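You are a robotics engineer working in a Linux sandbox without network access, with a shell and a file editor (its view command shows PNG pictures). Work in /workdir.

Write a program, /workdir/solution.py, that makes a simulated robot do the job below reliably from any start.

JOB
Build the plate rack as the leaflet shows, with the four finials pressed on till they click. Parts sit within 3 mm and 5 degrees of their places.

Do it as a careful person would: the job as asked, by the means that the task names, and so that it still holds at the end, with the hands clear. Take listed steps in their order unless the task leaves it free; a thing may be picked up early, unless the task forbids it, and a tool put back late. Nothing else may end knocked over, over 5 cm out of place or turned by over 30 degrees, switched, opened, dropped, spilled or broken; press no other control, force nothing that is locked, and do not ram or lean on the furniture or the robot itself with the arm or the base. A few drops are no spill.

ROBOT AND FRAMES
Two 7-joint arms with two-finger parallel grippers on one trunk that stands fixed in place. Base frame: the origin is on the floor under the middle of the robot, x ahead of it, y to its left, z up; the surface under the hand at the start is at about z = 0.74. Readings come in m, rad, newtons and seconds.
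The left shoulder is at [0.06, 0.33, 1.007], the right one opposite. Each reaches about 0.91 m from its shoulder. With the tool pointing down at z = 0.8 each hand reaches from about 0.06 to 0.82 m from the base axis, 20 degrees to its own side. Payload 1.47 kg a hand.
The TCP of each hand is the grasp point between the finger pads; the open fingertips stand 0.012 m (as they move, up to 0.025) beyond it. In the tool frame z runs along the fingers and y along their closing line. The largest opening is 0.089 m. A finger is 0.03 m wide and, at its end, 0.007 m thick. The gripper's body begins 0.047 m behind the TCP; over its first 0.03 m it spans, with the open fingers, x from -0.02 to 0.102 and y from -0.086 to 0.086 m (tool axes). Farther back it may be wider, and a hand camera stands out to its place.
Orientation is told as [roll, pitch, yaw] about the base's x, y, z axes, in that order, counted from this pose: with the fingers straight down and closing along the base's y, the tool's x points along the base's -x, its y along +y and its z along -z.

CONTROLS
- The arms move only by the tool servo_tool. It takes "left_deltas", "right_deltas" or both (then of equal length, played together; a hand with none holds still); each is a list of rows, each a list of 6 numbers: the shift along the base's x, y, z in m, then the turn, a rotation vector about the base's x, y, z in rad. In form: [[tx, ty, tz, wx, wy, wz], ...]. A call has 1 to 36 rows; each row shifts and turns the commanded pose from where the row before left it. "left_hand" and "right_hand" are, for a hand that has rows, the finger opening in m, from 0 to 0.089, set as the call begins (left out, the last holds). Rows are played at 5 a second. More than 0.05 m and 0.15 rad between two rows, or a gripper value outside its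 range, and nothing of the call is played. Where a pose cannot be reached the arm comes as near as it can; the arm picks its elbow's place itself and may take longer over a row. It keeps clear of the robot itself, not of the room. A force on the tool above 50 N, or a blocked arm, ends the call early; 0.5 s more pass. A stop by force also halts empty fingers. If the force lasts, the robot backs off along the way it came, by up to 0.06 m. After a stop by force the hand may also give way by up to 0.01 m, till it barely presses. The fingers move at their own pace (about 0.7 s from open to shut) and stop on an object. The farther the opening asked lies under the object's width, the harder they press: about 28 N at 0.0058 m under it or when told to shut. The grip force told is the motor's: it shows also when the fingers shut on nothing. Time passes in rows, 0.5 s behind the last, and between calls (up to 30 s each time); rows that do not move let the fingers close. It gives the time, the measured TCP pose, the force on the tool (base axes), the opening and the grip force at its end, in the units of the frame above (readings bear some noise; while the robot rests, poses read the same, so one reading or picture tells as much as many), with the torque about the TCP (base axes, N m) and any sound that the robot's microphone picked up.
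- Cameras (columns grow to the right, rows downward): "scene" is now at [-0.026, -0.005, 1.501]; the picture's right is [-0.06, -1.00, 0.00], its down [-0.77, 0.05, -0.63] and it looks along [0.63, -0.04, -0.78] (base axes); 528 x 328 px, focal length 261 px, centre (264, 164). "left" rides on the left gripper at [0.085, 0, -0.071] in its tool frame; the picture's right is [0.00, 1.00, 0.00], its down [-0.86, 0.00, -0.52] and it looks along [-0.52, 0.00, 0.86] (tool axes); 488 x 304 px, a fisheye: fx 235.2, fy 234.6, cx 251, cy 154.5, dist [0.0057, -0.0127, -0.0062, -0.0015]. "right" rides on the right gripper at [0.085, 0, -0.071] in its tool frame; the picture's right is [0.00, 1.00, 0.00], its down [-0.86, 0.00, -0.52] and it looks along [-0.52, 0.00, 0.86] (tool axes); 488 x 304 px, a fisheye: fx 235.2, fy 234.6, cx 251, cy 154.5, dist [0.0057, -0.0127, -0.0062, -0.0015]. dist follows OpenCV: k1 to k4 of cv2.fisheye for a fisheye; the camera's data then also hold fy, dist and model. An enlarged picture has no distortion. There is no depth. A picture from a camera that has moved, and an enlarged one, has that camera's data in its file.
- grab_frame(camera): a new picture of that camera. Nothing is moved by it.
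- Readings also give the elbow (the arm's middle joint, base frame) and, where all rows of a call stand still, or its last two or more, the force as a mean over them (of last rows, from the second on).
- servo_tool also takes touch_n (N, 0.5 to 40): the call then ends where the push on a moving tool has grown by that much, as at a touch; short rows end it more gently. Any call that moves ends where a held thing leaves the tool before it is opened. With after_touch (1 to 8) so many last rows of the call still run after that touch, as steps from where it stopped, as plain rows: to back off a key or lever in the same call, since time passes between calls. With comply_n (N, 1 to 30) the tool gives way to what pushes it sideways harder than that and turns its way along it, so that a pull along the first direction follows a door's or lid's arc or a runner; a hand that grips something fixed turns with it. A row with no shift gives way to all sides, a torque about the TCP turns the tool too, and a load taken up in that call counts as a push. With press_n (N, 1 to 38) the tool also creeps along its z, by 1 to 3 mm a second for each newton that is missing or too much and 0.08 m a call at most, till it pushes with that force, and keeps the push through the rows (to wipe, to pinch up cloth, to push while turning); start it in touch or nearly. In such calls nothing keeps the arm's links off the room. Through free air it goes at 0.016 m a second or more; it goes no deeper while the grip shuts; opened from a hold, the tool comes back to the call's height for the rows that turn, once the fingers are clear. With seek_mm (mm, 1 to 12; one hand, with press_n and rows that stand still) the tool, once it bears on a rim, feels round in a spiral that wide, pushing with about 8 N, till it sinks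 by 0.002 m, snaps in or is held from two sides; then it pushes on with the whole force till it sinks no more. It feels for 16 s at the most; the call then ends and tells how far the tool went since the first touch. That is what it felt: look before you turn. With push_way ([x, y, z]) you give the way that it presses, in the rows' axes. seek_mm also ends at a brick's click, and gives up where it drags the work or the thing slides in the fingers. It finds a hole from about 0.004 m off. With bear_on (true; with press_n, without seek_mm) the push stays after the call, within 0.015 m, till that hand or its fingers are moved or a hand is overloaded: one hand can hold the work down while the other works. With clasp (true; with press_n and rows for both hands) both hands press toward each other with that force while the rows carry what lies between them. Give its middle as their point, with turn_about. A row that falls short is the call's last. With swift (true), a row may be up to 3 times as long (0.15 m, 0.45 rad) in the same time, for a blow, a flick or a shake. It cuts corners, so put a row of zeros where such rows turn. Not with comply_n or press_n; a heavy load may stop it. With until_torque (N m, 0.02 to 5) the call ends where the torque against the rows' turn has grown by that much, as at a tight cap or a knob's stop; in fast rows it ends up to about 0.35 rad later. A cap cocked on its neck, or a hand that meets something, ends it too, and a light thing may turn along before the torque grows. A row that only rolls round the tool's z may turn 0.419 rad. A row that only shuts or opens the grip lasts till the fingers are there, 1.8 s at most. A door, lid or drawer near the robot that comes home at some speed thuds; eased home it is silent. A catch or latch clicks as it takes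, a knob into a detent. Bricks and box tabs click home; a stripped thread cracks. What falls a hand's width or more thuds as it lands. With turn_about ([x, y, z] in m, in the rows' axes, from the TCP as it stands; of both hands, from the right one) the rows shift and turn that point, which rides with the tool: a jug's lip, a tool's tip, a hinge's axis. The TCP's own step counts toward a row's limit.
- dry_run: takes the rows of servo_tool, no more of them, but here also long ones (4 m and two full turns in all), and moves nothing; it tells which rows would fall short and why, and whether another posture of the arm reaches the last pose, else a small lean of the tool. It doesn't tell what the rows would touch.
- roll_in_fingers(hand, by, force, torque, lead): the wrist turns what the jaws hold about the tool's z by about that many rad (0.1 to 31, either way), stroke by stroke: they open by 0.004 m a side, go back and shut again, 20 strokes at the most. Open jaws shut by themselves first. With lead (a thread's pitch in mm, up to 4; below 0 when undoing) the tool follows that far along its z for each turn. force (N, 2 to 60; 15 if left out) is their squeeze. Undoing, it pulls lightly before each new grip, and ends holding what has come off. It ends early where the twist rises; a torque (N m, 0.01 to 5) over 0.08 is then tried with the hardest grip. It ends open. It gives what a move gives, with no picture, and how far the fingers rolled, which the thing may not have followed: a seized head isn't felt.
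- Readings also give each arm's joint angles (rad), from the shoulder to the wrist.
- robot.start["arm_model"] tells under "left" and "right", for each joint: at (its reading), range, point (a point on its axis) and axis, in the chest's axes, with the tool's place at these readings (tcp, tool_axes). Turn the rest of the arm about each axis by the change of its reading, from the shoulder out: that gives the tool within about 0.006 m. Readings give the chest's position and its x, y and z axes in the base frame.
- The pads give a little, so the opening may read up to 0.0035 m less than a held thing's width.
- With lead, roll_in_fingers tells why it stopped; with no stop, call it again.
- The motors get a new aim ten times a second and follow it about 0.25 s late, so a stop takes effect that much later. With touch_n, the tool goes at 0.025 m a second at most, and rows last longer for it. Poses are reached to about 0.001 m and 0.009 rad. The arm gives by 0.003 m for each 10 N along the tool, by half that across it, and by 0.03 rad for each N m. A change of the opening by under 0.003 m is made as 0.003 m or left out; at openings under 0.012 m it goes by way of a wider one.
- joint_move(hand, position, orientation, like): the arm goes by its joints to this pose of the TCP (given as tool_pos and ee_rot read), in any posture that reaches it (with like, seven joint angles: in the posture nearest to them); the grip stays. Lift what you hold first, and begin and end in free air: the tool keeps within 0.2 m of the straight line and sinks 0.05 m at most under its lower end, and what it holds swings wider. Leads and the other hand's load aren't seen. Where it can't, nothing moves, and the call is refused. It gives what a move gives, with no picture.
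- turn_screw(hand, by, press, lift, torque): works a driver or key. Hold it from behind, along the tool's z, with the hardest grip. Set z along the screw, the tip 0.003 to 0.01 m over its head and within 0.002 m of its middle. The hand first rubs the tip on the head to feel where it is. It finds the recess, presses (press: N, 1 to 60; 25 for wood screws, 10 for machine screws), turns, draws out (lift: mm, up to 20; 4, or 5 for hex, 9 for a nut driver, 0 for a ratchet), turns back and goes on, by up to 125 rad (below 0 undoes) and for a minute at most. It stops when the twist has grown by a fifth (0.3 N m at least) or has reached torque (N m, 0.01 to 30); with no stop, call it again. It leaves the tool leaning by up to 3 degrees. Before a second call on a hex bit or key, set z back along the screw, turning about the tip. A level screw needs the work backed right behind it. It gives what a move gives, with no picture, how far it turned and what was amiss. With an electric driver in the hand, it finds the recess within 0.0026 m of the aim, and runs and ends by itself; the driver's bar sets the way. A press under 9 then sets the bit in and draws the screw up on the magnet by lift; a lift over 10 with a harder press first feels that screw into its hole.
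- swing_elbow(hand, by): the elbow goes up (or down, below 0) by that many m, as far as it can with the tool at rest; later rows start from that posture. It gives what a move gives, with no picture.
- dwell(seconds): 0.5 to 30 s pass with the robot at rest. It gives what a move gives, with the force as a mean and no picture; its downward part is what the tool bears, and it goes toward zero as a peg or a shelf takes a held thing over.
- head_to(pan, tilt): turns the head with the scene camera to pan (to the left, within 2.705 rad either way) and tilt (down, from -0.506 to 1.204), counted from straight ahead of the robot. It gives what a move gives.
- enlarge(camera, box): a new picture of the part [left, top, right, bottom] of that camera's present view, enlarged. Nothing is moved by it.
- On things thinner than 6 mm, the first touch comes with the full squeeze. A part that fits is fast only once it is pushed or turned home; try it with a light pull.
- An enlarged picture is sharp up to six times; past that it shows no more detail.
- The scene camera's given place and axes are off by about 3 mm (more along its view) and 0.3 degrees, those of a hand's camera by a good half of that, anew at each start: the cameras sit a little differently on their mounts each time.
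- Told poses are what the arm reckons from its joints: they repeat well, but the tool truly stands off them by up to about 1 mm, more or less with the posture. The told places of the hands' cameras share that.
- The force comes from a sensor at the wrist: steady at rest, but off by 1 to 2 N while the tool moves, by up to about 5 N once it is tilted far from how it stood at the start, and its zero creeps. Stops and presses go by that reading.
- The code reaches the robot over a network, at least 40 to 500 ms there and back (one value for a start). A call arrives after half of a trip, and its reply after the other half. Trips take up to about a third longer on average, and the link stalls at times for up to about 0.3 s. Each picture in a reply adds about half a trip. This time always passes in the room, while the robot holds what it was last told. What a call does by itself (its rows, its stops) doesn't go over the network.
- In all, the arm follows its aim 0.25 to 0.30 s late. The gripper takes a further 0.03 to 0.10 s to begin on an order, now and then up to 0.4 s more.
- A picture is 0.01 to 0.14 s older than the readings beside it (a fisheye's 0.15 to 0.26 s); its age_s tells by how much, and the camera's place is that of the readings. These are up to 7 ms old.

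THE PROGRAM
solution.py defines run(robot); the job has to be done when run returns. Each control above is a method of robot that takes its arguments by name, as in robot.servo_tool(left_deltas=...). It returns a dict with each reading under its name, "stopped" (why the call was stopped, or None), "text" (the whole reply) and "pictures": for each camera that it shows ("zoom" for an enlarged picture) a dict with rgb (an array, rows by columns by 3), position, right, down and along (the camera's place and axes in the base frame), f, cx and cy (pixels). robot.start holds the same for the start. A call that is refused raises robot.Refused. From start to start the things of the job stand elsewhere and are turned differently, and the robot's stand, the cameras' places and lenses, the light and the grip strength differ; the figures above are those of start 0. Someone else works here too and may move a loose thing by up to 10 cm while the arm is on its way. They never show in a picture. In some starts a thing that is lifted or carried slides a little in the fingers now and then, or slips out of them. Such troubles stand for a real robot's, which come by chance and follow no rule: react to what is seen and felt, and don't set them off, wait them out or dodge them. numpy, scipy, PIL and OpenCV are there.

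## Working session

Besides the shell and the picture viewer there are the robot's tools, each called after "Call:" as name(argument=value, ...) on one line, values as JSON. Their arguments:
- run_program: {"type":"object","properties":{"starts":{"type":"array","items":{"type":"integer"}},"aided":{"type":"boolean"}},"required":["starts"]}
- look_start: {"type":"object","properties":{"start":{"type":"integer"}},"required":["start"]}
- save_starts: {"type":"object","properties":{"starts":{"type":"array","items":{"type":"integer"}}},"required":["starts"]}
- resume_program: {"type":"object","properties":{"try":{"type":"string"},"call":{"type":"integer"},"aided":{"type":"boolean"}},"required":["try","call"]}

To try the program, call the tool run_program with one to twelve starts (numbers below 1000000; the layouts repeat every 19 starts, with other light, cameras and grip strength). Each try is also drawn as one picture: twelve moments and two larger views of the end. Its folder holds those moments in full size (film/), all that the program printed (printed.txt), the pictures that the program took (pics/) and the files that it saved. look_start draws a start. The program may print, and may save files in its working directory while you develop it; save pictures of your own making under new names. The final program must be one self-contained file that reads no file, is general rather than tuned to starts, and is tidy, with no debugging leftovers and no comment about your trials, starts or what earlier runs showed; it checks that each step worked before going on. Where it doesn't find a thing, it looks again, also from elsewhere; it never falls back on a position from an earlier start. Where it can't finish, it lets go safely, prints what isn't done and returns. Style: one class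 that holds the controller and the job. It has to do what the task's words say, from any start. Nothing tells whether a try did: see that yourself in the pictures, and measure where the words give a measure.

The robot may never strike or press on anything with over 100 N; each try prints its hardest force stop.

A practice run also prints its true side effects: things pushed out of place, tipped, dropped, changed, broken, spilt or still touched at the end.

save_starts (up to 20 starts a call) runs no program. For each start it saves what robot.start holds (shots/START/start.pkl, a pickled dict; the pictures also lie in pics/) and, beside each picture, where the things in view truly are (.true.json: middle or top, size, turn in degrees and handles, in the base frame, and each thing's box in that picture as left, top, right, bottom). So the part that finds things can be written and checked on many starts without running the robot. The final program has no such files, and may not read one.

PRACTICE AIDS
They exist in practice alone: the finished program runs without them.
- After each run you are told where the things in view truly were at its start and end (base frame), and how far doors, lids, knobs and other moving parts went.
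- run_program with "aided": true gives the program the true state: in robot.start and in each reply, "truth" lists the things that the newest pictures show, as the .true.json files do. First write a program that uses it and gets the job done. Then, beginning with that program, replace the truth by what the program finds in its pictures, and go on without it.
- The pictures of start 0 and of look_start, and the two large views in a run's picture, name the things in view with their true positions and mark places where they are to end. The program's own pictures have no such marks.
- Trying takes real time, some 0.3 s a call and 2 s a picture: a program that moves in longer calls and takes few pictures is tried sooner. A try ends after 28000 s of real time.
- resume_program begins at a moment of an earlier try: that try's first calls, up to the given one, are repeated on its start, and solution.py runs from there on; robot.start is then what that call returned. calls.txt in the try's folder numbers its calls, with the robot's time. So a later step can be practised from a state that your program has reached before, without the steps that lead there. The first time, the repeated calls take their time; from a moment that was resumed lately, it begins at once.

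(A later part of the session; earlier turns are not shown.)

```bash
cd /workdir; cat src/d_find.py src/d_stray.py
```

```text
    # ------------------------------------------------------------------ finding things

    def all_of(self, *kinds, state=None):
        return [thing for thing in self.things if thing.kind in kinds and state in (None, thing.state)]

    def forget(self, thing):
        self.things = [other for other in self.things if other is not thing]
        self.last_seen[thing.kind] = thing.pose

    @staticmethod
    def tints(rgb):
        """Redness, yellowness and brightness, on a log scale."""
        logs = np.log(rgb + 6)
        return np.stack([logs[..., 0] - logs[..., 1], logs[..., 1] - logs[..., 2], logs.mean(-1)], -1)

    def colours(self, rgb, camera):
        """Masks of the pixels that have the colour of each material."""
        table, wood_redness = self.palette.get(camera, self.palette['scene'])
        red, yellow, light = np.moveaxis((self.tints(rgb) - table) / (wood_redness, wood_redness, 1), -1, 0)
        return {'table': (red < 0.35) & (abs(yellow) < 0.3),
                'paper': (red > 0.3) & (red < 0.75) & (yellow < 0) & (light > 0.1),
                'orange': (red > 1.1) & (yellow > 0.6),
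                'wood': (red > 0.72) & (red < 1.35) & (yellow < 0.5) & (light > 0.1),
                'walnut': (red > 1.25) & (yellow < 0.75) & (light < 0.2)}

    def top_view(self, views):
        """The head camera's views laid onto the table, sorted into colours."""
        level = self.table + 0.02
        grid = np.stack(np.broadcast_arrays(MAP_X[:, None], MAP_Y, level), -1)
        rgb, seen = np.zeros(grid.shape, np.float32), np.zeros(grid.shape[:2], bool)
        for view in sorted(views, key=lambda view: view.f):
            pixels = project(view, grid)[0]
            inside = ((pixels > 1) & (pixels < np.array(view.rgb.shape[1::-1]) - 2)).all(-1)
            rgb[inside] = sample(view.rgb, pixels)[inside]
            seen |= inside
        top = SimpleNamespace(views=views, eye=views[0].pose[:3, 3], level=level)
        seen &= ~self.shadow(top, views[0].screens)
        if 'scene' not in self.palette:
            middle = self.tints(rgb[seen & (abs(grid[..., 0] - 0.6) < 0.25) & (abs(grid[..., 1]) < 0.5)])
            green = middle[:, 0] < np.percentile(middle[:, 0], 10) + 0.04
            self.palette['scene'] = [np.median(middle[green], 0), 0.175]
        vars(top).update({name: mask & seen for name, mask in self.colours(rgb, 'scene').items()})
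        return top

    @staticmethod
    def along_sight(top, points, level):
        """Where the lines of sight to these points cross a level."""
        return top.eye + (points - top.eye) * ((level - top.eye[2]) / (points[..., 2:] - top.eye[2]))

    def shadow(self, top, bodies):
        """The cells of the top view that these solids cover."""
        mask = np.zeros((len(MAP_X), len(MAP_Y)), np.uint8)
        for frame, half, is_round in bodies:
            points = corners((frame, half + 0.002, is_round))
            points[:, 2] = np.minimum(points[:, 2], top.eye[2] - 0.01)
            cells = (self.along_sight(top, points, top.level)[:, 1::-1] - (MAP_Y[0], MAP_X[0])) / CELL
            cv2.fillConvexPoly(mask, cv2.convexHull(np.round(cells).astype(np.int32)), 1)
        return mask > 0

    def unexplained(self, top, mask):
        """The part of a mask that lies over the table and that no known thing covers."""
        known = [solid for thing in self.things for solid in solids(thing.kind, thing.pose)]
        return mask & ~self.shadow(top, known) & self.table_top

    def best_overlay(self, top, mask, weigh, radius, yaws, level):
        """The score and pose at which a pattern of weights covers the most of a mask."""
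        steps = np.arange(-round(radius / CELL), round(radius / CELL) + 1) * CELL
        x, y = np.meshgrid(steps, steps, indexing='ij')
        best = (-1.0, None)
        for yaw in yaws:
            weights = weigh(x * np.cos(yaw) + y * np.sin(yaw), y * np.cos(yaw) - x * np.sin(yaw))
            weights = (weights / weights[weights > 0].sum()).astype(np.float32)
            score = cv2.filter2D(mask.astype(np.float32), -1, weights, borderType=cv2.BORDER_CONSTANT)
            row, column = np.unravel_index(score.argmax(), score.shape)
            if score[row, column] > best[0]:
                spot = self.along_sight(top, np.array([MAP_X[row], MAP_Y[column], top.level]), level)
                best = (score[row, column], upright(spot, yaw))
        return best

    def find_board(self, top, kind, mask, level, yaws=np.radians(np.arange(0, 180, 3))):
        """The pose of the best match for a board whose top lies at that level, or None."""
        (long, wide, thick), holes, _ = BOARDS[kind]

        def weigh(x, y):
            outside = np.maximum(abs(x) - long / 2, abs(y) - wide / 2)
            weights = np.where(outside < 0, 1.0, -0.7 * (outside < 0.012))
            for hole_x, hole_y in holes:
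                weights[np.hypot(x - hole_x, y - hole_y) < BORE] = -1
            return weights

        score, frame = self.best_overlay(top, self.unexplained(top, mask), weigh,
                                         np.hypot(long, wide) / 2 + 0.015, yaws, level)
        return raised(frame, -thick) if score > 0.25 else None

    def adopt(self, views, guesses, sigma, need, pivot=np.eye(4)):
        """Fits each guess (a list of things) and keeps the best one if it is really there."""
        known, best = self.things, None
        for things in guesses:
            self.things = known + things
            group = self.group(things, sigma, things[0].pose @ pivot)
            self.fit(views, [group])
            if group.quality > (best.quality if best else need):
                best = group
        self.things = known + (best.things if best else [])
        return best

    def find_base(self, top):
        """Finds the base, with all that has been built on it."""
        rack = self.rack() if self.base else [thing_at('base', upright((0, 0, 0), np.pi / 2), 'built')]
        self.things = [thing for thing in self.things if thing.state not in ('built', 'started')]
        frame = self.find_board(top, 'base', top.wood, self.table + 0.022)
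        if frame is not None:
            yaw = yaw_of(rack[0].pose)
            move = upright(frame[:3, 3], wrap(yaw_of(frame) - yaw, np.pi) + yaw) @ inverse(rack[0].pose)
            for thing in rack:
                thing.pose = move @ thing.pose
            if self.adopt(top.views, [rack], (0.004, 0.004, FIXED, FIXED, FIXED, 0.03), 0.45):
                self.base = rack[0]
                return
        self.things += rack * (self.base is not None)
        raise RuntimeError('the base is not to be seen')

    def find_holder(self, top):
        """Finds the peg holder, full of pegs, and which way round it stands."""
        frame = self.find_board(top, 'holder', top.orange, self.table + 0.013)
        if frame is not None:
            frames = [upright((*frame[:2, 3], self.table), yaw_of(frame) + flip) for flip in (0, np.pi)]
            guesses = [[thing_at('holder', frame, 'fixed')]
                       + [thing_at(kind, frame @ pose(spot), 'stored') for kind, spot in POCKETS]
                       for frame in frames]
            self.adopt(top.views, guesses, (0.008, 0.012, FIXED, FIXED, FIXED, 0.03), 0.3)

    def find_battens(self, top):
        def weigh(x, y):
            outside = np.maximum(abs(x) - 0.113, abs(abs(y) - 0.084) - 0.008)
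            return np.where(outside < 0, 1.0, -0.3 * (outside < 0.02))

        score, frame = self.best_overlay(top, self.unexplained(top, top.orange), weigh, 0.17,
                                         np.radians(np.arange(0, 180, 5)), self.table + 0.01)
        if score > 0.05:
            pair = [thing_at('batten', frame @ pose((0, y, -0.01)), 'fixed') for y in (-0.084, 0.084)]
            self.adopt(top.views, [pair], (0.012, 0.003, FIXED, FIXED, FIXED, 0.01), 0.0)

    def find_leaflet(self, top):
        """The leaflet is only an obstacle: a sheet that leans back from its lower edge."""
        def weigh(x, y):
            return np.where((abs(x) < 0.217) & (y > 0) & (y < 0.03), 1.0,
                            -1.0 * ((abs(x) < 0.25) & (abs(y) < 0.03)))

        score, frame = self.best_overlay(top, top.paper & (MAP_X[:, None] > 0.55), weigh, 0.26,
                                         np.radians(np.arange(-130, -49, 3)), self.table)
        if score > 0.2:
            self.things.append(thing_at('leaflet', frame @ pose(rotation=turn([-0.55, 0, 0])), 'fixed'))

    def find_bar(self, top, kind):
        """Finds a rail or a strip, which may lie on the battens, off them, or askew on one."""
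        mask = top.wood if kind == 'rail' else top.walnut
        frame = self.find_board(top, kind, mask, self.table + 0.008 + BOARDS[kind][0][2])
        if frame is None:
            return None
        guesses = [[thing_at(kind, frame @ about_middle(kind, turn([roll, 0, 0])))]
                   for roll in (0, -0.7, 0.7)]
        return self.adopt(top.views, guesses, (0.005, 0.003, 0.003, 0.15, 0.03, 0.025), 0.4)

    def blobs(self, top, mask, smallest, largest):
        """The patches of a mask with an area in that range, each as points on the map's level."""
        mask = cv2.morphologyEx(self.unexplained(top, mask).astype(np.uint8), cv2.MORPH_OPEN,
                                np.ones((3, 3), np.uint8))
        count, labels, stats, _ = cv2.connectedComponentsWithStats(mask)
        for label in np.argsort(-stats[1:, cv2.CC_STAT_AREA]) + 1:
            if smallest < stats[label, cv2.CC_STAT_AREA] * CELL ** 2 < largest:
                rows, columns = np.nonzero(labels == label)
                yield np.c_[MAP_X[rows], MAP_Y[columns], np.full(len(rows), top.level)]

    def find_finials(self, top):
        for blob in self.blobs(top, top.walnut | top.orange, 0.00012, 0.002):
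            spot = self.along_sight(top, blob.mean(0), self.table + 0.014)
            if len(self.all_of('finial')) < 4:
                self.adopt(top.views, [[thing_at('finial', raised(pose(spot), -0.014))]],
                           (0.006, 0.006, FIXED, FIXED, FIXED, FIXED), 0.55)

    def find_missing(self, top):
        """Looks in a top view for everything that the model lacks."""
        if not self.all_of('leaflet'):
            self.find_leaflet(top)
        if not self.all_of('holder'):
            self.find_holder(top)
        for kind in ('rail', 'strip'):
            while len(self.all_of(kind)) < 2 and self.find_bar(top, kind):
                pass
        if not self.all_of('batten'):
            self.find_battens(top)
        self.find_finials(top)

    def map_table(self, top):
        """Notes the table's outline, its near edge and where it is bare."""
        table = cv2.morphologyEx(top.table.astype(np.uint8), cv2.MORPH_CLOSE, np.ones((13, 13), np.uint8))
        row = (table[:, abs(MAP_Y) < 0.15].mean(1) > 0.7).argmax()
        self.table_edge = self.along_sight(top, np.array([MAP_X[row], 0, top.level]), self.table)[0] + 0.015
        self.bare = cv2.distanceTransform(table, cv2.DIST_L2, 3) * CELL
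        patches = cv2.findContours(np.uint8(self.bare > 0.015), cv2.RETR_EXTERNAL, cv2.CHAIN_APPROX_SIMPLE)[0]
        rim = cv2.convexHull(np.concatenate([p for p in patches if cv2.contourArea(p) * CELL ** 2 > 0.02]))
        inside = cv2.dilate(cv2.fillConvexPoly(np.zeros_like(table), rim, 1), np.ones((11, 11), np.uint8))
        self.table_top = (inside > 0) & (MAP_X[:, None] > self.table_edge)

    def survey(self):
        """Looks over the whole table with the head camera, both arms aside."""
        self.use(None)
        self.lens['scene'] = self.robot.grab_frame(camera='scene')['pictures']['scene']
        views = [self.view_of('scene', self.lens['scene'])]
        for near, far in ((0.3, 0.62), (0.56, 0.98)):
            for middle in (0.42, 0.0, -0.42):
                views.append(self.look('scene', [(x, middle + y, self.table)
                                                 for x in (near, far) for y in (-0.23, 0.23)]))
        top = self.top_view(views)
        top.views = views[1:]
        self.top = top
        self.map_table(top)
        if self.base is None or not self.refit(top.views, self.rack_group(0.005)):
            self.find_base(top)
        self.check_known(top.views)
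        if self.site is None:
            self.find_missing(top)

    def rack(self):
        return [self.base] + [thing for thing in self.things
                              if thing.state in ('built', 'started') and thing is not self.base]

    def rack_group(self, doubt=0.002):
        return self.group(self.rack(), (doubt, doubt, FIXED, FIXED, FIXED, 5 * doubt))

    def loose_group(self, part):
        """A loose part with the freedom that its way of lying leaves it."""
        if part.kind in BOARDS:
            return self.group([part], (0.006, 0.003, 0.006, 0.08, 0.03, 0.015))
        if part.state == 'stored':
            return self.group([part], (0.0015, 0.0015, 0.0003, 0.008, 0.008, FIXED))
        swing = (0.2 if part.kind == 'finial' else 0.03) if off_kilter(part) else FIXED
        return self.group([part], (0.004, 0.004, FIXED, FIXED, FIXED, swing), pose(centre_of(part)))

    def seat_group(self, part, doubt):
        """A part in its slot, of which only the height is in doubt, and a bar's slope."""
        slope = 5 * doubt if part.kind in BOARDS else 0.003
        return self.group([part], (0.0003, 0.0003, doubt, 0.003, slope, FIXED))

    def refit(self, views, group, need=0.5):
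        """Fits a group anew. Returns if it is there, or None if too little of it is in view."""
        poses = [thing.pose for thing in group.things]
        self.fit(views, [group])
        if group.count >= 20 and group.quality > need:
            return True
        for thing, frame in zip(group.things, poses):
            thing.pose = frame
        return False if group.count >= 20 else None

    def check_known(self, views):
        """Refits what the model holds, and forgets the loose things that are no longer there."""
        for holder in self.all_of('holder'):
            pegs = self.all_of('post', 'dowel', state='stored')
            self.refit(views, self.group([holder] + pegs, (0.004, 0.004, FIXED, FIXED, FIXED, 0.01)))
        if self.all_of('batten'):
            self.refit(views, self.group(self.all_of('batten'), (0.004, 0.004, FIXED, FIXED, FIXED, 0.01)))
        for part in self.all_of(*SLOTS, state='loose'):
            swing = 0.02 if part.kind in BOARDS or off_kilter(part) else FIXED
            slid = self.group([part], (0.004, 0.004, FIXED, FIXED, FIXED, swing), pose(centre_of(part)))
            if self.refit(views, slid, 0.65) is False:
                self.forget(part)

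    # ------------------------------------------------------------------ finding parts that fell

    def expected(self, view):
        """What the model puts at each pixel: its depth, and the name of its colour."""
        size = np.array(view.rgb.shape[1::-1])
        pixels = np.stack(np.meshgrid(*map(np.arange, size)), -1)
        far = apply(view.pose, 2 * np.dstack([(pixels - view.centre) / view.f, np.ones(size[::-1])]))
        share, colour = np.zeros(size[::-1]), np.full(size[::-1], 'table', 'U6')
        bodies = [(solid, 'hand') for solid in view.screens]
        # The leaflet's print is masked, but not its foot, against which parts come to rest.
        bodies += [(solid, COLOUR[thing.kind]) for thing in self.things for solid in
                   solids(thing.kind, thing.pose @ pose(0.06 * UP * (thing.kind == 'leaflet')))]
        for solid, name in bodies:
            grow = {'hand': 0.003, 'paper': 0.02}.get(name, 0.001)
            ends = project(view, corners((solid[0], solid[1] + grow, False)))[0]
            ends = np.clip(ends, 0, size).astype(int)
            box = np.s_[ends[:, 1].min():ends[:, 1].max() + 2, ends[:, 0].min():ends[:, 0].max() + 2]
            nearness = crossing(far[box], view.pose[:3, 3], solid, grow)
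            colour[box][nearness > share[box]] = name
            share[box] = np.maximum(share[box], nearness)
        return 2 * (1 - share) * ~np.isin(colour, ('hand', 'paper')), colour

    def clues(self, view, kind):
        """The view with only those edges and colours that speak for an unknown part of a kind."""
        depth, colour = self.expected(view)
        edge = self.edge_points(view, self.things)
        along = edge.normals[:, ::-1] * (1, -1) * 16 * edge.unit[:, None]
        unknown = np.ones(depth.shape, np.uint8)
        cv2.polylines(unknown, np.stack([edge.pixels - along / 2, edge.pixels + along / 2], 1).astype(np.int32),
                      False, 0, 5)
        masks, own = self.colours(view.rgb, view.camera), COLOUR[kind]
        other = masks['table'] | masks['paper'] | masks['orange' if own == 'wood' else 'wood']
        hue = np.where(masks[own], np.where(colour == own, 0.2, 1.0), -1.0 * other)
        self.edge_maps(view, 1)
        return SimpleNamespace(pose=view.pose, f=view.f, centre=view.centre, depth=depth,
                               hue=blur(hue, 2), maps={0: view.maps[0] * unknown * (depth > 0)})

    @staticmethod
    def pixels_of(clue, points):
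        """The rows and columns of points in a view, and which of them nothing hides."""
        pixels, depth = project(clue, points)
        inside = np.clip(pixels + 0.5, 0, np.array(clue.depth.shape[::-1]) - 1)
        at = inside[..., 1].astype(int), inside[..., 0].astype(int)
        return at, (inside == pixels + 0.5).all(-1) & (depth < clue.depth[at] + 0.004)

    def likeness(self, clues, kind, middles, axes, blurred):
        """How well sticks with these middles and axes (length, width, thickness) suit the clues."""
        if kind in BOARDS:
            half = np.array(BOARDS[kind][0]) / 2
            along = np.linspace(-0.95, 0.95, 12) * half[0]
        else:
            along = np.linspace(-0.9, 0.9, 10) * middle_of(kind)[2]
            radius = np.interp(along + middle_of(kind)[2], *TURNED[kind].T[::-1])
        line = middles[:, None] + along[:, None] * axes[:, None, 0]
        height = line[..., 2] - self.table
        over_base = distance(middles * (1, 1, 0) + self.table * UP, solids('base', self.base.pose)[0]) < 0.01
        score = 40 * np.minimum(height.min(1) - 0.004, 0) - np.where(over_base, 0.7, 2) * height.mean(1)
        for clue in clues:
            side = np.cross(axes[:, 0], middles - clue.pose[:3, 3])
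            side /= length(side)[:, None]
            if kind in BOARDS:
                radius = (abs(np.einsum('nij,nj->ni', axes, side)) @ half)[:, None]
            normal = project(clue, middles + 0.001 * side)[0] - project(clue, middles)[0]
            direction = np.round(np.arctan2(normal[:, 1], normal[:, 0]) * 12 / np.pi).astype(int) % 12
            scale = clue.f / length(middles[0] - clue.pose[:3, 3])
            maps = self.edge_maps(clue, int(2 ** np.clip(np.round(np.log2(blurred * scale)), 0, 4)))
            edges = []
            for sign in (1, -1):
                at, shown = self.pixels_of(clue, line + sign * radius[..., None] * side[:, None])
                edges.append(maps[(direction[:, None], *at)] * shown / 255)
            at, shown = self.pixels_of(clue, line)
            merit = np.minimum(*edges) + np.mean(edges, 0) + clue.hue[at] - 0.5
            score += (merit * shown).mean(1) / len(clues)
        return score

    def stray_poses(self, clues, kind, spot, radius):
        """The likeliest poses of an unknown part of a kind that lies or stands near a spot."""
        points = self.random.uniform((-radius, -radius, 0.003), (radius, radius, 0.22), (360000, 3))
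        points += (*spot[:2], self.table)
        points = points[self.table_top[cell_of(points)]]
        promise = np.zeros(len(points))
        for clue in clues:
            at, shown = self.pixels_of(clue, points)
            promise += shown * (clue.hue + blur(clue.maps[0].max(0), 5) / 128 - 0.5)[at]
        seeds = np.repeat(points[np.argsort(-promise)[:3000]], 20, 0)
        lying = self.random.normal(size=seeds.shape)
        lying[:, 2] *= self.random.random(len(seeds)) ** 2
        ways = np.where(self.random.random((len(seeds), 1)) < 0.1, UP, lying / length(lying)[:, None])
        reach = half_length(kind)
        tries = np.c_[seeds + reach * ways * self.random.uniform(-1, 1, (len(seeds), 1)), ways,
                      self.random.normal(size=seeds.shape) * 0.3 + UP]
        for blurred, keep in ((0.007, 600), (0.005, 300), (0.004, 150), (0.003, 80), (0.002, 40), (0.001, 40)):
            ways = tries[:, 3:6] / length(tries[:, 3:6])[:, None]
            across = np.cross(tries[:, 6:], ways)
            across /= length(across)[:, None]
            axes = np.stack([ways, across, np.cross(ways, across)], 1)
            score = self.likeness(clues, kind, tries[:, :3], axes, blurred)
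            order = np.argsort(-score)
            places = np.unique(np.round(tries[order, :3] / (3 * blurred)), axis=0, return_index=True)[1]
            best = order[np.sort(places)[:keep]]
            found = [(tries[k, :3], axes[k]) for k in best if score[k] > 0.1]
            parents = np.repeat(np.c_[tries[best, :3], ways[best], axes[best, 2]], 12000 // keep, 0)
            noise = self.random.normal(size=parents.shape) * np.repeat((0.6, 0.7 / reach, 100), 3)
            noise[:, :3] += 2 * self.random.normal(size=(len(noise), 1)) * parents[:, 3:6]
            tries = parents + blurred * noise * self.random.random((len(noise), 1))
        return found

    def has_its_colour(self, clues, part):
        """Whether the views show a part's material where it is thought to be."""
        reach = half_length(part.kind) * axis_of(part)
        line = centre_of(part) + np.linspace(-0.85, 0.85, 24)[:, None] * reach
        hues = []
        for clue in clues:
            at, shown = self.pixels_of(clue, line)
            hues += list(clue.hue[at][shown])
        return sum(hue > 0.1 for hue in hues) > 0.4 * len(hues)

    def find_stray(self, views, kind, spot, radius, need):
        """An unknown part of a kind that at least two of the views show, or None."""
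        tried, found, known = [], [], self.things
        clues = [self.clues(view, kind) for view in views]
        for middle, axes in self.stray_poses(clues, kind, spot, radius):
            if len(tried) == 3 or any(length(middle - other) < 0.02 for other in tried):
                continue
            tried.append(middle)
            if kind in BOARDS:
                turns = [axes.T @ turn([roll, 0, 0]) for roll in (0, -0.6, 0.6, np.pi / 2)]
                sigma = (0.006, 0.003, 0.003, 0.15, 0.02, 0.02)
            elif kind == 'finial':
                turns = [np.eye(3)] + [turn(yaw * UP) @ turn([0, np.pi / 2, 0])
                                       for yaw in np.arange(8) * np.pi / 4]
                sigma = (0.002, 0.002, 0.002, 0.15, 0.15, FIXED)
            else:
                turns = [axes[[1, 2, 0]].T @ turn([flip, 0, 0]) for flip in (0, np.pi)]
                sigma = (0.002, 0.002, 0.005, 0.03, 0.03, FIXED)
            guesses = [[thing_at(kind, pose(middle, axes) @ pose(-middle_of(kind)))] for axes in turns]
            found.append(self.adopt(views, guesses, sigma, need, pose(middle_of(kind))))
            self.things = known
        found = [group for group in found if group and group.support >= 2
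                 and self.has_its_colour(clues, group.things[0])
                 and lowest(kind, group.things[0].pose) > self.table - 0.008]
        return max(found, key=lambda group: group.quality).things[0] if found else None

    def settle(self, part):
        """Corrects the pose of a part that was found, by what it must be resting on."""
        kind = part.kind
        if part.pose[2, 2] < 0 and kind in REVERSIBLE:
            part.pose = part.pose @ flip_of(kind)
        if kind == 'finial' and lean_of(part.pose) < 0.6:
            part.pose = pose(centre_of(part) - middle_of(kind))
        if lowest(kind, part.pose) < self.table + 0.004:
            part.pose = raised(part.pose, self.table - lowest(kind, part.pose))
        for slot in self.open_slots(kind):
            place = self.base.pose @ pose(slot)
            off = apply(inverse(place), centre_of(part)) - middle_of(kind)
            depth = 0.002 if kind in BOARDS else ENTRY[kind] - 0.003
            askew = kind in BOARDS and abs(wrap(yaw_of(part.pose) - yaw_of(place), np.pi)) > 0.03
            if length(off[:2]) < 0.004 and -0.005 < off[2] < depth and lean_of(part.pose) < 0.08 and not askew:
                part.pose, part.state, part.slot = raised(place, off[2]), 'started', slot

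    def scout(self, spot, radius):
        """Views of the ground round a spot: one by the head, and two from hands held high."""
        points = corners((pose(spot), np.array([radius, radius, 0.02]), True))
        self.use(None)
        views = [self.look('scene', points)]
        hands = sorted(SIDE, key=lambda hand: -length(spot - SHOULDER[hand]))
        for off, hand in itertools.product((0, 0.9, -0.9), hands):
            tools = (self.vantage(hand, spot, off, away) for away in np.arange(0.26, 0.6, 0.03))
            tool = next((t for t in tools if t is not None and t[2, 3] > self.table + HEADROOM), None)
            if tool is not None and len(views) < 3:
                self.travel(hand, tool, grip=0.089)
                views.append(self.look(hand, points))
        return views

    def likely_spots(self, kind):
        """Where a part was last seen, stray patches of its colour, hidden places, then everywhere."""
        top = self.top
        spots = [self.last_seen[kind][:3, 3]] if kind in self.last_seen else []
        spots += [blob.mean(0) for blob in self.blobs(top, getattr(top, COLOUR[kind]), 0.0001, 0.02)][:3]
        spots += [self.along_sight(top, thing.pose[:3, 3] + 0.1 * UP, self.table)
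                  for thing in self.all_of('holder', 'base')]
        spots += [(self.table_edge + x, y) for y in (0.18, -0.18, 0.52, -0.52) for x in (0.14, 0.48)]
        spots = np.array([(*spot[:2], self.table + 0.02) for spot in spots])
        return [spot for k, spot in enumerate(spots) if (length(spots[:k] - spot) > 0.07).all()]

    def hunt(self, kind):
        """Searches the table for a missing part, and measures it. Returns if it was found."""
        for spot in self.likely_spots(kind):
            part = self.find_stray(self.scout(spot, 0.2), kind, spot, 0.25, 0.55)
            if part is not None:
                spot, radius = centre_of(part), 0.17 if kind in BOARDS else 0.04 + middle_of(kind)[2]
                part = self.find_stray(self.scout(spot, radius), kind, spot, radius, 0.65)
            if part is not None:
                self.things.append(part)
                self.settle(part)
                return True
        return False

    def take_stock(self):
        """Hunts for the missing parts; one that is not found waits until its turn has come."""
        for kind, slots in SLOTS.items():
            while len(self.all_of(kind)) < len(slots) and kind not in self.lost:
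                if not self.hunt(kind):
                    self.lost.add(kind)
```

```bash
cd /workdir; cat src/e_plan.py src/z_dev.py inject.py build.py rep.py seg.sh ev.sh
```

```text
    # ------------------------------------------------------------------ planning

    def hand_skin(self, opening):
        """Points on the hand in the tool's frame, and the room that each should be given."""
        key = round(opening, 3)
        if key not in self.skins:
            steps = 4 * [0.006] + 2 * [0.01] + [0.013, 0.013, 0.02, 0.013, 0.013]
            patches = [skin(solid, step) for solid, step in zip(hand_solids(np.eye(4), key), steps)]
            room = [np.full(len(patch), 0.005 * (k > 5)) for k, patch in enumerate(patches)]
            self.skins[key] = np.concatenate(patches), np.concatenate(room)
        return self.skins[key]

    def gap(self, points, room=0.0, skip=()):
        """The least distance from these points to any known thing, up to 0.06."""
        least = 0.06
        low, high = points.min(0) - least - np.max(room), points.max(0) + least + np.max(room)
        for thing in self.things:
            if not any(thing is other for other in skip):
                for solid in solids(thing.kind, thing.pose):
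                    extent = abs(solid[0][:3, :3]) @ solid[1]
                    if ((solid[0][:3, 3] + extent > low) & (solid[0][:3, 3] - extent < high)).all():
                        least = min(least, (distance(points, solid) - room).min())
        return least

    def clearance(self, hand, tool, opening, skip=()):
        """The hand's distance from the things on the table; below zero if it meets the table."""
        points, room = self.hand_skin(opening)
        points = apply(tool, points)
        wrist = wrist_of(hand, tool)
        above = min((points[:, 2] - room).min() + 0.001, wrist[2] - 0.06) - self.table
        if above < 0:
            return above
        return min(self.gap(points, room, skip), self.gap(wrist[None], 0.06, skip))

    def can_reach(self, hand, tool):
        """Whether a pose is in reach, and not like one that has failed."""
        return reachable(hand, tool) and not any(
            hand == other and apart(tool, failed) < 0.02 for other, failed in self.shunned)

    @staticmethod
    def part_skin(kind, frame):
        return np.concatenate([skin(solid, 0.01) for solid in solids(kind, frame)])

    @staticmethod
    def drawn_in(hand, tool):
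        """The pose, brought toward the shoulder until the arm reaches it."""
        tool = tool.copy()
        while stretch(hand, tool) > 0.638:
            tool[:3, 3] -= 0.002 * unit(tool[:3, 3] - SHOULDER[hand])
        return tool

    def route(self, hand, goal, opening=None):
        """Tool poses that lead to a goal, by the lowest way over everything in between."""
        start, opening = self.aim[hand], self.opening(hand) if opening is None else opening
        load = self.held if self.held is not None and self.held.hand == hand else None
        carried = self.part_skin(load.kind, load.grip) if load else None

        def room(tool):
            least = self.clearance(hand, tool, opening, [load])
            if load is None:
                return least
            points = apply(tool, carried)
            return min(least, self.gap(points, skip=[load]), points[:, 2].min() - self.table)

        def is_clear(tool):
            need = [at_end + 0.5 * length(tool[:2, 3] - end[:2, 3])
                    + 0.05 * abs(heading_of(tool) - heading_of(end)) for end, at_end in ends]
            return room(tool) > min(0.02, *need) - 0.001

        ends = [(end, room(end)) for end in (start, goal)]
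        # Out of a tight place, or into one, the hand may have to go along its fingers.
        for backs in (0, 0), (0.08, 0), (0, 0.08), (0.08, 0.08):
            first, last = (end @ pose(-back * UP) for end, back in zip((start, goal), backs))
            for level in min(first[2, 3], last[2, 3]) + np.arange(0, 0.36, 0.015):
                tops = [self.drawn_in(hand, raised(end, level - end[2, 3]))
                        for end in (first, last) if level > end[2, 3]]
                marks = [start, *[first][:bool(backs[0])], *tops, *[last][:bool(backs[1])], goal]
                way = [self.drawn_in(hand, step) for a, b in zip(marks, marks[1:])
                       for step in between(a, b, 0.039)][:-1] + [goal]
                if all(is_clear(tool) for a, b in zip([start] + way, way) for tool in between(a, b, 0.015)):
                    return way
        self.shunned.append((hand, goal))
        raise RuntimeError(f'there is no free way for the {hand} hand')

    def travel(self, hand, goal, grip=None):
        """Takes a hand to a goal, once the other one is out of the way."""
        self.use(hand)
        self.glide(hand, *self.route(hand, goal, grip), grip=grip)

    def stance(self, hand, part, frame, grip, lift, taking=False):
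        """The best way to stand the hand on a part at that pose: (cost, tool, opening) or None."""
        options, best = [], None
        for twin in twins(part.kind, frame, bearing(hand, frame)):
            tool = twin @ grip.pose
            poses = tool, raised(tool, lift)
            if all(self.can_reach(hand, p) for p in poses):
                off = abs(heading_of(tool) - bearing(hand, tool))
                strain = max(0.0, *(abs(stretch(hand, p) - 0.45) - 0.155 for p in poses))
                options.append((0.25 * off * (part.kind in TURNED) + 0.3 * max(0.0, off - 1.3)
                                + 8 * strain + abs(tool[2, 1]), tool))
        gaps = (0.01, 0.006, 0.003) if taking else (0.004,)
        for (cost, tool), gap in itertools.product(sorted(options, key=lambda o: o[0]), gaps):
            cost, opening = cost + 40 * (gaps[0] - gap), grip.width + 2 * gap
            if best and cost >= best[0]:
                continue
            free = self.clearance(hand, tool, opening, [part])
            cost += 120 * max(0.0, 0.005 - free)
            if free > 0.0005 and not (best and cost >= best[0]) and not (taking and any(
                    self.clearance(hand, raised(tool, h), opening) < 0 for h in (0.003, 0.02, 0.05))):
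                best = (cost, tool, opening)
        return best

    def any_take(self, part):
        """The handiest way to take a part, wherever it is to go: (cost, tool, opening) or None."""
        takes = (self.stance(hand, part, self.levelled(part), grip, 0.05, taking=True)
                 for grip in sorted(grips(part.kind), key=lambda grip: grip.cost) for hand in SIDE)
        return next(filter(None, takes), None)

    def plan(self, part, goal, aside=False):
        """Chooses a hand and a grip that bring a part to its place in the rack, or to one aside."""
        best, source = None, self.levelled(part)
        low = 0.019 if part.kind == 'dowel' and not aside else 0.005
        high = 0.012 + (0.03 if aside else ENTRY[part.kind])
        ways = [(grip.cost + 0.05 * (hand != self.working) + self.unrest * self.random.random(), hand, grip)
                for grip in grips(part.kind) for hand in SIDE if grip.usual or aside or off_kilter(part)]
        for cost, hand, grip in sorted(ways, key=lambda way: way[0]):
            if best and cost >= best.cost:
                break
            take = self.stance(hand, part, source, grip, 0.05, taking=True)
            if take is None or (best and cost + take[0] >= best.cost):
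                continue
            give = self.stance(hand, part, raised(goal, low), grip, high - low)
            if give and not (best and cost + take[0] + give[0] >= best.cost):
                best = SimpleNamespace(cost=cost + take[0] + give[0], hand=hand, opening=take[2],
                                       width=grip.width, take=inverse(source) @ take[1],
                                       hold=inverse(give[1]) @ raised(goal, low))
        return best

    def levelled(self, part):
        """A part's pose for gripping: a bar as the jaws will square it, resting as low as it does."""
        if part.kind not in BOARDS:
            return part.pose
        roll = roll_of(part.pose)
        rest = np.sign(roll) * np.pi / 2 * off_kilter(part)
        frame = part.pose @ about_middle(part.kind, turn([rest - roll, 0, 0]))
        return raised(frame, max(lowest(part.kind, part.pose), self.table) - lowest(part.kind, frame))

    @staticmethod
    def postures(part):
        """Lists of the ways in which a part may be left on the table, the most useful first."""
        if part.kind in BOARDS:
            # A bar on its edge is let go past its tipping point, so that it falls flat.
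            roll = turn([0.9 * off_kilter(part), 0, 0])
            return [[turn(yaw * UP) @ roll for yaw in np.arange(4 if off_kilter(part) else 2) * np.pi / 2]]
        lying = [turn(yaw * UP) @ turn([0, np.pi / 2, 0]) for yaw in np.arange(-2, 6) * np.pi / 4]
        return [[np.eye(3)], lying] if off_kilter(part) else [[np.eye(3)]]

    def free_spots(self, part, shun=None):
        """Poses on bare table for a part, near ones first, and well away from a shunned point."""
        kind, start = part.kind, centre_of(part)[:2]

        def is_free(spot, margin):
            points = self.part_skin(kind, spot)
            return (points[:, 0].min() > self.table_edge + 0.02 and self.gap(points, skip=[part]) > margin
                    and not self.in_the_way(part, spot, 0.05))

        places = [np.array([x, y, 0]) for x in np.arange(self.table_edge + 0.06, 0.7, 0.03)
                  for y in np.arange(-0.57, 0.58, 0.03)]
        places = [place for place in places if self.bare[cell_of(place)] > 0.03
                  and (shun is None or length((place - shun)[:2]) > 0.18)]
        for margin, postures in itertools.product((0.045, 0.025), self.postures(part)):
            spots = [pose(place, axes) @ pose(-middle_of(kind)) for place in places for axes in postures]
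            spots.sort(key=lambda spot: length(apply(spot, middle_of(kind))[:2] - start)
                       + 0.1 * (kind in BOARDS) * abs(wrap(yaw_of(spot) - yaw_of(part.pose), np.pi)))
            spots = (raised(spot, self.table - lowest(kind, spot)) for spot in spots)
            free = (spot for spot in spots if is_free(spot, margin))
            yield from itertools.islice(free, 20)
            yield from itertools.islice(free, 0, 600, 23)

    def sweep(self, site):
        """The base's poses on its way to a site."""
        shift = site[:3, 3] - self.base.pose[:3, 3]
        return [pose(share * shift) @ self.base.pose
                for share in np.linspace(0, 1, 2 + int(length(shift) / 0.02))]

    def in_the_way(self, thing, frame, margin, site=None):
        """Whether the base would come too near to a thing at that pose on its way to the site."""
        points = self.part_skin(thing.kind, frame)
        gaps = [distance(points, solids('base', step)[0]).min()
                for step in self.sweep(self.site if site is None else site)]
        return (min(gaps) < min(margin, gaps[0] - 0.002)
                or (thing.state == 'loose' and gaps[-1] < margin))

    def usable(self, part, frame):
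        """Whether a part at that pose could be stood up, or taken to its slots once the rack stands."""
        known, was = self.things, part.pose
        part.pose = frame
        if off_kilter(part):
            plan = self.plan(part, pose((*frame[:2, 3], self.table)), aside=True)
            part.pose = was
            return plan is not None and plan.cost < 2.2
        earlier = list(SLOTS)[:list(SLOTS).index(part.kind)]
        self.things = [thing for thing in known if thing.kind not in ('base', *earlier)]
        self.things += [thing_at(kind, self.site @ pose(slot)) for kind in earlier for slot in SLOTS[kind]]
        self.things.append(thing_at('base', self.site))
        plans = [self.plan(part, self.site @ pose(slot)) for slot in self.open_slots(part.kind)]
        self.things, part.pose = known, was
        good = sum(plan is not None and plan.cost < 1.6 + self.unrest for plan in plans)
        return good >= min(2, len(plans))

    def drag_way(self, part):
        """A hand, its pose on top of a part, and a stroke that brings the part to where it can be taken."""
        points, was = self.part_skin(part.kind, part.pose), part.pose
        axis = axis_of(part)
        tight = min(self.gap(points, skip=[part]), 0.0) - 0.002
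        options = []
        for reach, angle in itertools.product((0.04, 0.08, 0.14), np.arange(16) * np.pi / 8):
            stroke = reach * turn(angle * UP)[:, 0]
            # What rolls under the fingers goes half as far as they do.
            rolled = (stroke - axis * (stroke @ axis)) * (part.kind in TURNED)
            gaps = [self.gap(points + share * (stroke - rolled / 2), skip=[part]) for share in spread(0, 1.1, 0.2)]
            if length(rolled) < 0.045 and min(gaps) > tight and (points + stroke)[:, 0].min() > self.table_edge:
                options.append((0.2 * reach - gaps[-1] + 0.02 * self.unrest * self.random.random(),
                                angle, stroke, rolled))
        for _, angle, stroke, rolled in sorted(options, key=lambda option: option[0])[:20]:
            part.pose = pose(stroke - rolled / 2) @ was
            takeable, part.pose = self.any_take(part), was
            for tilt, along, swing, hand in itertools.product(
                    (0, 0.3, 0.6), (0, -0.25, 0.25, -0.45, 0.45), (0, np.pi, np.pi / 2, -np.pi / 2), SIDE if takeable else ()):
                spot = centre_of(part) + along * np.ptp(points @ axis) * axis
                spot[2] = points[length(points[:, :2] - spot[:2]) < 0.016, 2].max()
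                axes = tool_axes(wrap(angle + swing), tilt)
                for lead in (-rolled / 4, 0.004 * stroke / length(stroke)):
                    tool = pose(spot + lead - axes @ (-0.015 * (tilt > 0), 0, fingertip(0)), axes)
                    path = [raised(tool, 0.02)] + [pose(share * stroke) @ tool for share in np.linspace(0, 1, 5)]
                    if all(reachable(hand, step) and self.clearance(hand, step, 0.0, [part]) > 0.001 for step in path):
                        return hand, tool, stroke
        return None

    def tow_pose(self, shift):
        """A hand, and the pose that dips its fingers' corners into two holes of the base."""
        for tilt, row in itertools.product((0.6, 0.5, 0.75), sorted(ROWS, reverse=True)):
            spot = apply(self.base.pose, (0, row, 0.015))
            heading = wrap(yaw_of(self.base.pose) - np.pi / 2, np.pi)
            axes, ahead = tool_axes(heading, tilt), np.array([np.cos(heading), np.sin(heading), 0])
            corner = spot - 0.007 / np.tan(2 * tilt) * ahead
            tool = pose(corner - axes @ (-0.015, 0, fingertip(TOW_OPENING)), axes)
            path = [raised(tool, 0.05)] + [pose(share * shift) @ tool for share in np.linspace(0, 1, 5)]
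            for hand in sorted(SIDE, key=lambda hand: abs(stretch(hand, tool) - 0.55)):
                if all(reachable(hand, step) and stretch(hand, step) > 0.26
                       and self.clearance(hand, step, TOW_OPENING, self.all_of('base', 'finial')) > 0.004
                       for step in path):
                    return hand, tool
        return None

    def choose_site(self):
        """The nearest place for the base at which the hands reach the whole rack with ease."""
        def strain(site):
            ends = apply(site, SLOTS['post'])[:, :2]
            reach = {hand: length(ends - SHOULDER[hand][:2]) for hand in SIDE}
            middles = apply(site, [(-0.05, y, 0) for y in ROWS])[:, :2]
            over = [reach['left'].max() - 0.765, np.minimum(*reach.values()).max() - 0.68,
                    length(middles - SHOULDER['right'][:2]).max() - 0.675]
            shift = length(site[:2, 3] - self.base.pose[:2, 3])
            return shift + 0.08 * (shift > 0) + 5 * np.maximum(over, 0).sum()

        steps = 0.015 * np.arange(-20, 21)
        sites = sorted((pose((x, y, 0)) @ self.base.pose for x in steps for y in steps), key=strain)
        best = (np.inf, self.base.pose)
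        for site in sites:
            cost, shift = strain(site), site[:3, 3] - self.base.pose[:3, 3]
            if cost > best[0]:
                break
            if shift.any() and corners(solids('base', site)[0])[:, 0].min() < self.table_edge + 0.03:
                continue
            for thing in self.things:
                if thing.state in ('fixed', 'loose') and cost < best[0]:
                    price = {'finial': 0.04, 'rail': 0.15, 'strip': 0.15}.get(thing.kind, 2.0)
                    cost += price if self.in_the_way(thing, thing.pose, 0.018, site) else 0
                    if thing.kind in ('rail', 'strip'):
                        near = distance(self.part_skin(thing.kind, thing.pose), solids('base', site)[0])
                        cost += 2 * max(0.0, 0.065 - np.median(near))
            if cost < best[0] and (not shift.any() or self.tow_pose(shift)):
                best = (cost, site)
        return best[1]


# ---- development tracing (not part of the final program)
import time as _time, traceback as _tb, os as _os, pickle as _pk
np.set_printoptions(precision=4, suppress=True, linewidth=200)
_log = open('trace.txt', 'w', buffering=1)
_depth = [0]; _PICKLE = True
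_npic = [0]
def _f(a):
    if isinstance(a, SimpleNamespace):
        if hasattr(a, 'kind'): return f"{a.kind}@{_f(a.pose)}"
        if hasattr(a, 'take'): return f"plan({a.hand} c={a.cost:.2f} o={a.opening:.3f} w={a.width:.3f} take={_f(a.take)})"
        return 'ns'
    if isinstance(a, np.ndarray) and a.shape == (4, 4):
        p = ' '.join(f'{x:.4f}' for x in a[:3, 3])
        if a[2, 2] < -0.05: return f"[{p} h{np.degrees(heading_of(a)):.1f} t{np.degrees(np.arctan2(a[2,0],-a[2,2])):.1f}]"
        return f"[{p} y{np.degrees(yaw_of(a)):.1f} l{np.degrees(lean_of(a)):.1f}]"
    if isinstance(a, (float, np.floating)): return f'{a:.4f}'
    if isinstance(a, (tuple, list)): return '(' + ','.join(map(_f, a)) + ')'
    return str(a) if isinstance(a, (str, int, np.ndarray, type(None))) else type(a).__name__
def _say(s): _log.write('  ' * _depth[0] + s + '\n')
def _trace(name):
    old = getattr(RackBuilder, name)
    def new(self, *a, **k):
        _say(f"{name} {' '.join(map(_f, a))} t={self.now['time']:.0f}")
        if name in ("add_part", "recover") and _depth[0] == 0 and _PICKLE:
            _pk.dump({k: v for k, v in self.__dict__.items() if k not in ('robot', 'skins')}, open(f'st{_ncall[0]:03d}.pkl', 'wb'))
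        _depth[0] += 1
        try: r = old(self, *a, **k)
        finally: _depth[0] -= 1
        if r is not None: _say(f'  ={_f(r)}')
        if name in ('survey', 'calibrate'):
            _say('  things ' + ' '.join(_f(t) for t in self.things if t.state == 'loose' or t.kind in ('base', 'holder')))
        if name == 'calibrate': _say(f"  table {self.table:.4f} mounts { {c: (m * 1000).round(1).tolist() for c, m in self.mount.items()} }")
        return r
    setattr(RackBuilder, name, new)
for _n in _TRACE:
    if hasattr(RackBuilder, _n): _trace(_n)
_call = RackBuilder.call
_ncall = [0]
def _call2(self, control, **k):
    r = _call(self, control, **k)
    h = 'left' if 'left_deltas' in k else 'right' if 'right_deltas' in k else None
    if h:
        extra = [l for l in r['text'].split('\n') if any(w in l for w in ('reach', 'click', 'thud', 'ound'))]
        _say(f"#{_ncall[0]} {h[0]} n{len(k[h + '_deltas'])} {'T%.1f' % k['touch_n'] if 'touch_n' in k else ''} {_f(self.tool(h))} F{self.force(h)} o{self.opening(h)} j{np.round(self.now[h + '_joint angles'][:5], 1).tolist()} {(r['stopped'] or '').replace('stopped in row','STOP').replace(' hand): the force on the tool changed by as much as was asked','touch').split(';')[0]} {' '.join(extra)[:200]}")
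    return r
RackBuilder.call = _call2
_fit = RackBuilder.fit
def _fit2(self, views, groups, *a, **k):
    ms = _fit(self, views, groups, *a, **k)
    tag = ''
    if len(views) <= 3:
        ims = []
        for v in views:
            im = np.clip(v.rgb, 0, 255).astype(np.uint8).copy()
            for m in ms:
                if m.view is v:
                    for u, ok in zip(project(v, apply(m.group.frame, m.local))[0], m.trust * (abs(m.miss) < 1.2)):
                        cv2.circle(im, (int(u[0] * 16), int(u[1] * 16)), 14, (0, 0, 255) if ok > 0.5 else (255, 0, 0), -1, cv2.LINE_AA, 4)
            ims.append(np.pad(im, ((0, 488 - im.shape[0]), (0, 0), (0, 0))))
        _npic[0] += 1; tag = f'ov{_npic[0]:03d}'
        cv2.imwrite(tag + '.jpg', np.hstack(ims)[..., ::-1], [cv2.IMWRITE_JPEG_QUALITY, 88])
    _say(f"fit {tag} " + ' | '.join(f"{g.things[0].kind} q{g.quality:.2f} n{g.count} d{(untwist(inverse(g.start) @ g.frame) * 1000).round(1)}" for g in groups))
    return ms
RackBuilder.fit = _fit2
_seen = []
_words = set()
def _truth(t):
    m = np.array(t.get('centre') or (0, 0, 0), float)
    if not any(n == t.get('name') and length(m - p) < 0.003 and abs(t['tilt'] - a) < 2 for n, p, a in _seen):
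        _seen.append((t.get('name'), m, t['tilt']))
        _say(f"TRUTH {t['name'].split()[-1]} {m} y{t['yaw']:.0f} t{t['tilt']} {t['foot_top_z']}")
class _Robot:
    def __init__(s, r): s._r = r; s.start = r.start; s.Refused = r.Refused
    def __getattr__(s, n):
        f = getattr(s._r, n)
        def g(**k):
            _ncall[0] += 1
            r = f(**k)
            for i, t in enumerate(r.get('truth') or []):
                _truth(t)
            for l in r.get('text', '').split('\n'):
                if 'heard' in l: _say('SOUND ' + l)
                w = l.split(':')[0]
                if w not in _words and len(w) < 40: _words.add(w); _say('WORD ' + l[:150])
            return r
        return g
_run = run
def run(robot):
    t = _time.time()
    try: _run(_Robot(robot))
    except Exception:
        _say(_tb.format_exc()); print(_tb.format_exc()[-160:])
    print('real', round(_time.time() - t), 'cpu', round(_time.process_time()), 'MB', __import__('resource').getrusage(0).ru_maxrss // 1024)
_print = print
def print(*a):
    s = ' '.join(map(str, a)); _say('PRINT ' + s); _print(s.replace('Trouble: ', '')[:160])

_P = dict(post=0.3, rail=0.4, dowel=0.15, strip=0.4, finial=0.25)
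_align, _assemble = RackBuilder.align, RackBuilder.assemble
def _align2(S):
    part = S.held
    if not hasattr(S, '_rng'):
        S._rng = np.random.default_rng(int(S.lens['scene']['rgb'].sum()) % 100000); S._drops = 0
    if S._drops < 5 and not getattr(part, '_tried', False) and S._rng.random() < _P[part.kind] * (0.3 if getattr(S, '_just', False) else 1):
        S._drops += 1; S._just = True
        def glide(hand, *goals, pace=0.04, grip=None):
            path = [S.aim[hand]]
            for g in goals: path += between(path[-1], g, pace)
            k = int(S._rng.integers(0, min(len(path), 14)))
            S.move(hand, *[(p, 0.05) for p in path[1:k + 1]])
            S.held = None; S.forget(part)
            _say(f'INJECT {_f(part)}')
            S.move(hand, *[(p, 0.05) for p in path[k + 1:k + 4]], grip=part.width + 0.012, rest=1)
            raise RuntimeError(f'INJ {part.kind}')
        S.glide = glide
        try: S.travel(part.hand, raised(S.seating(), ENTRY[part.kind] + 0.014))
        finally: del S.glide
    S._just = False; part._tried = True
    return _align(S)
RackBuilder.align = _align2
_persist = RackBuilder.persist
RackBuilder.persist = lambda S, step: _persist(S, step, 5)
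def _assemble2(S):
    for _ in range(2):
        try: return _assemble(S)
        except RuntimeError as e:
            kind = next(k for k in SLOTS if S.open_slots(k)); print('GAVE UP', kind, e); _say('GAVEUP')
            if kind in ('post', 'rail') or S.held: return
            S.recover()
            rest = [p for p in S.all_of(kind) if p.state != 'built']
            if len(S.all_of(kind)) == len(SLOTS[kind]): S.forget(max(rest, key=off_kilter))
            SLOTS[kind].remove(S.open_slots(kind)[-1])
RackBuilder.assemble = _assemble2
import sys
s=''.join(open(f'src/{n}.py').read() for n in ('a_head','b_ctrl','c_fit','d_find','d_stray','e_plan','f_job'))
if len(sys.argv)>1:
    s+="\n_TRACE='survey calibrate make_room choose_site slide_base pick set_down shift_aside put_away dig_out drag align insert add_part recover check_part check_seat tamp finish straighten settle inspect scout hunt find_stray'.split()\n"+open('src/z_dev.py').read()
    for f in sys.argv[2:]: s+=open(f).read()
open('solution.py','w').write(s)
compile(s,'solution.py','exec')
def rep(f,*pairs):
    p=f'/workdir/src/{f}.py'; s=open(p).read()
    for a,b in zip(pairs[::2],pairs[1::2]):
        assert s.count(a)==1,(f,s.count(a),a)
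        s=s.replace(a,b)
    open(p,'w').write(s)
def cut(f,start,end,new):
    p=f'/workdir/src/{f}.py'; s=open(p).read()
    a=s.index(start); b=s.index(end,a+1) if end else len(s)
    open(p,'w').write(s[:a]+new+s[b:])
#!/bin/bash
# seg.sh run pattern nth lines [width]
f=runs/$1/trace.txt
n=$(grep -n "$2" $f | sed -n ${3:-1}p | cut -d: -f1)
tail -n +$n $f | grep -v "^ *fit  \|^ *=plan\|^ *=\[" | sed -E "s/^ +/ /; s/0\.([0-9]{4})/.\1/g; s/ +/ /g; s/TRUTH/T/; s/\(lefttouch|\(righttouch//" | head -${4:-20} | cut -c1-${5:-110}
#!/bin/bash
# ev.sh run from-pattern nth lines : event-level trace (no moves, no fits)
f=runs/$1/trace.txt
n=$(grep -n "$2" $f | sed -n ${3:-1}p | cut -d: -f1)
tail -n +$n $f | grep -v "^ *fit  \|^ *fit ov\|^ *#\|^ *=\[\|^ *=(\|WORD\|  things\|^ *survey\|^ *add_part\|=True\|^ *scout\|^ *find_stray\|^ *check_part\|^ *align" | sed -E "s/^ +/ /; s/0\.([0-9]{3})[0-9]/.\1/g; s/ +/ /g; s/TRUTH/T/; s/take=\[[^]]*\]//; s/ t=[0-9]+//" | head -${4:-20} | cut -c1-${5:-130}
```

```bash
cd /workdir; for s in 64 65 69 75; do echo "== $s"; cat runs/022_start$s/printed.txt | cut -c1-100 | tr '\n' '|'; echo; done
```

```text
== 64
INJ rail.|there is no free way for the right hand.|INJ rail.|a rail slipped out of the fingers.|the dowel does not go down.|the dowel does not go down.|the dowel does not go down.|INJ dowel.|INJ strip.|there is no free way for the right hand.|there is no free way for the right hand.|a strip slipped out of the fingers.|INJ strip.|GAVE UP strip the same step failed again and again|a strip is nowhere to be seen.|the finial does not sit in its place.|the finial in the hand and the rack cannot be made out.|it found no way there; nothing moved.|it found no way there; nothing moved.|it found no way there; nothing moved.|it found no way there; nothing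 moved.|GAVE UP finial the same step failed again and again|The rack is built.|real 3350 cpu 265 MB 374|
== 65
INJ post.|INJ rail.|INJ rail.|the fingers met something on their way to a rail.|the fingers met something on their way to a rail.|the fingers met something on their way to a rail.|GAVE UP rail the same step failed again and again|The rack is built.|real 552 cpu 82 MB 370|
== 69
the fingers missed the holes of the base.|INJ post.|INJ post.|INJ dowel.|INJ dowel.|the dowel does not sit in its place.|the dowel does not go into its place.|the dowel does not go into its place.|a dowel is not where it was seen.|a dowel is nowhere to be seen.|a dowel is nowhere to be seen.|GAVE UP dowel the same step failed again and again|INJ strip.|the strip does not sit in its place.|the base is not to be seen.|the base is not to be seen.|the base is not to be seen.|the base is not to be seen.|GAVE UP strip the same step failed again and again|The rack is not finished: the base is not to be seen. Still to be fitted: strip x 1, finial x 4.|the base is not to be seen.|real 3445 cpu 311 MB 367|
== 75
INJ post.|INJ post.|a dowel is not where it was seen.|INJ rail.|a dowel is not where it was seen.|INJ strip.|INJ finial.|a finial is nowhere to be seen.|a finial is nowhere to be seen.|a finial is nowhere to be seen.|a finial is nowhere to be seen.|a finial is nowhere to be seen.|GAVE UP finial the same step failed again and again|The rack is built.|real 3680 cpu 398 MB 378|
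```

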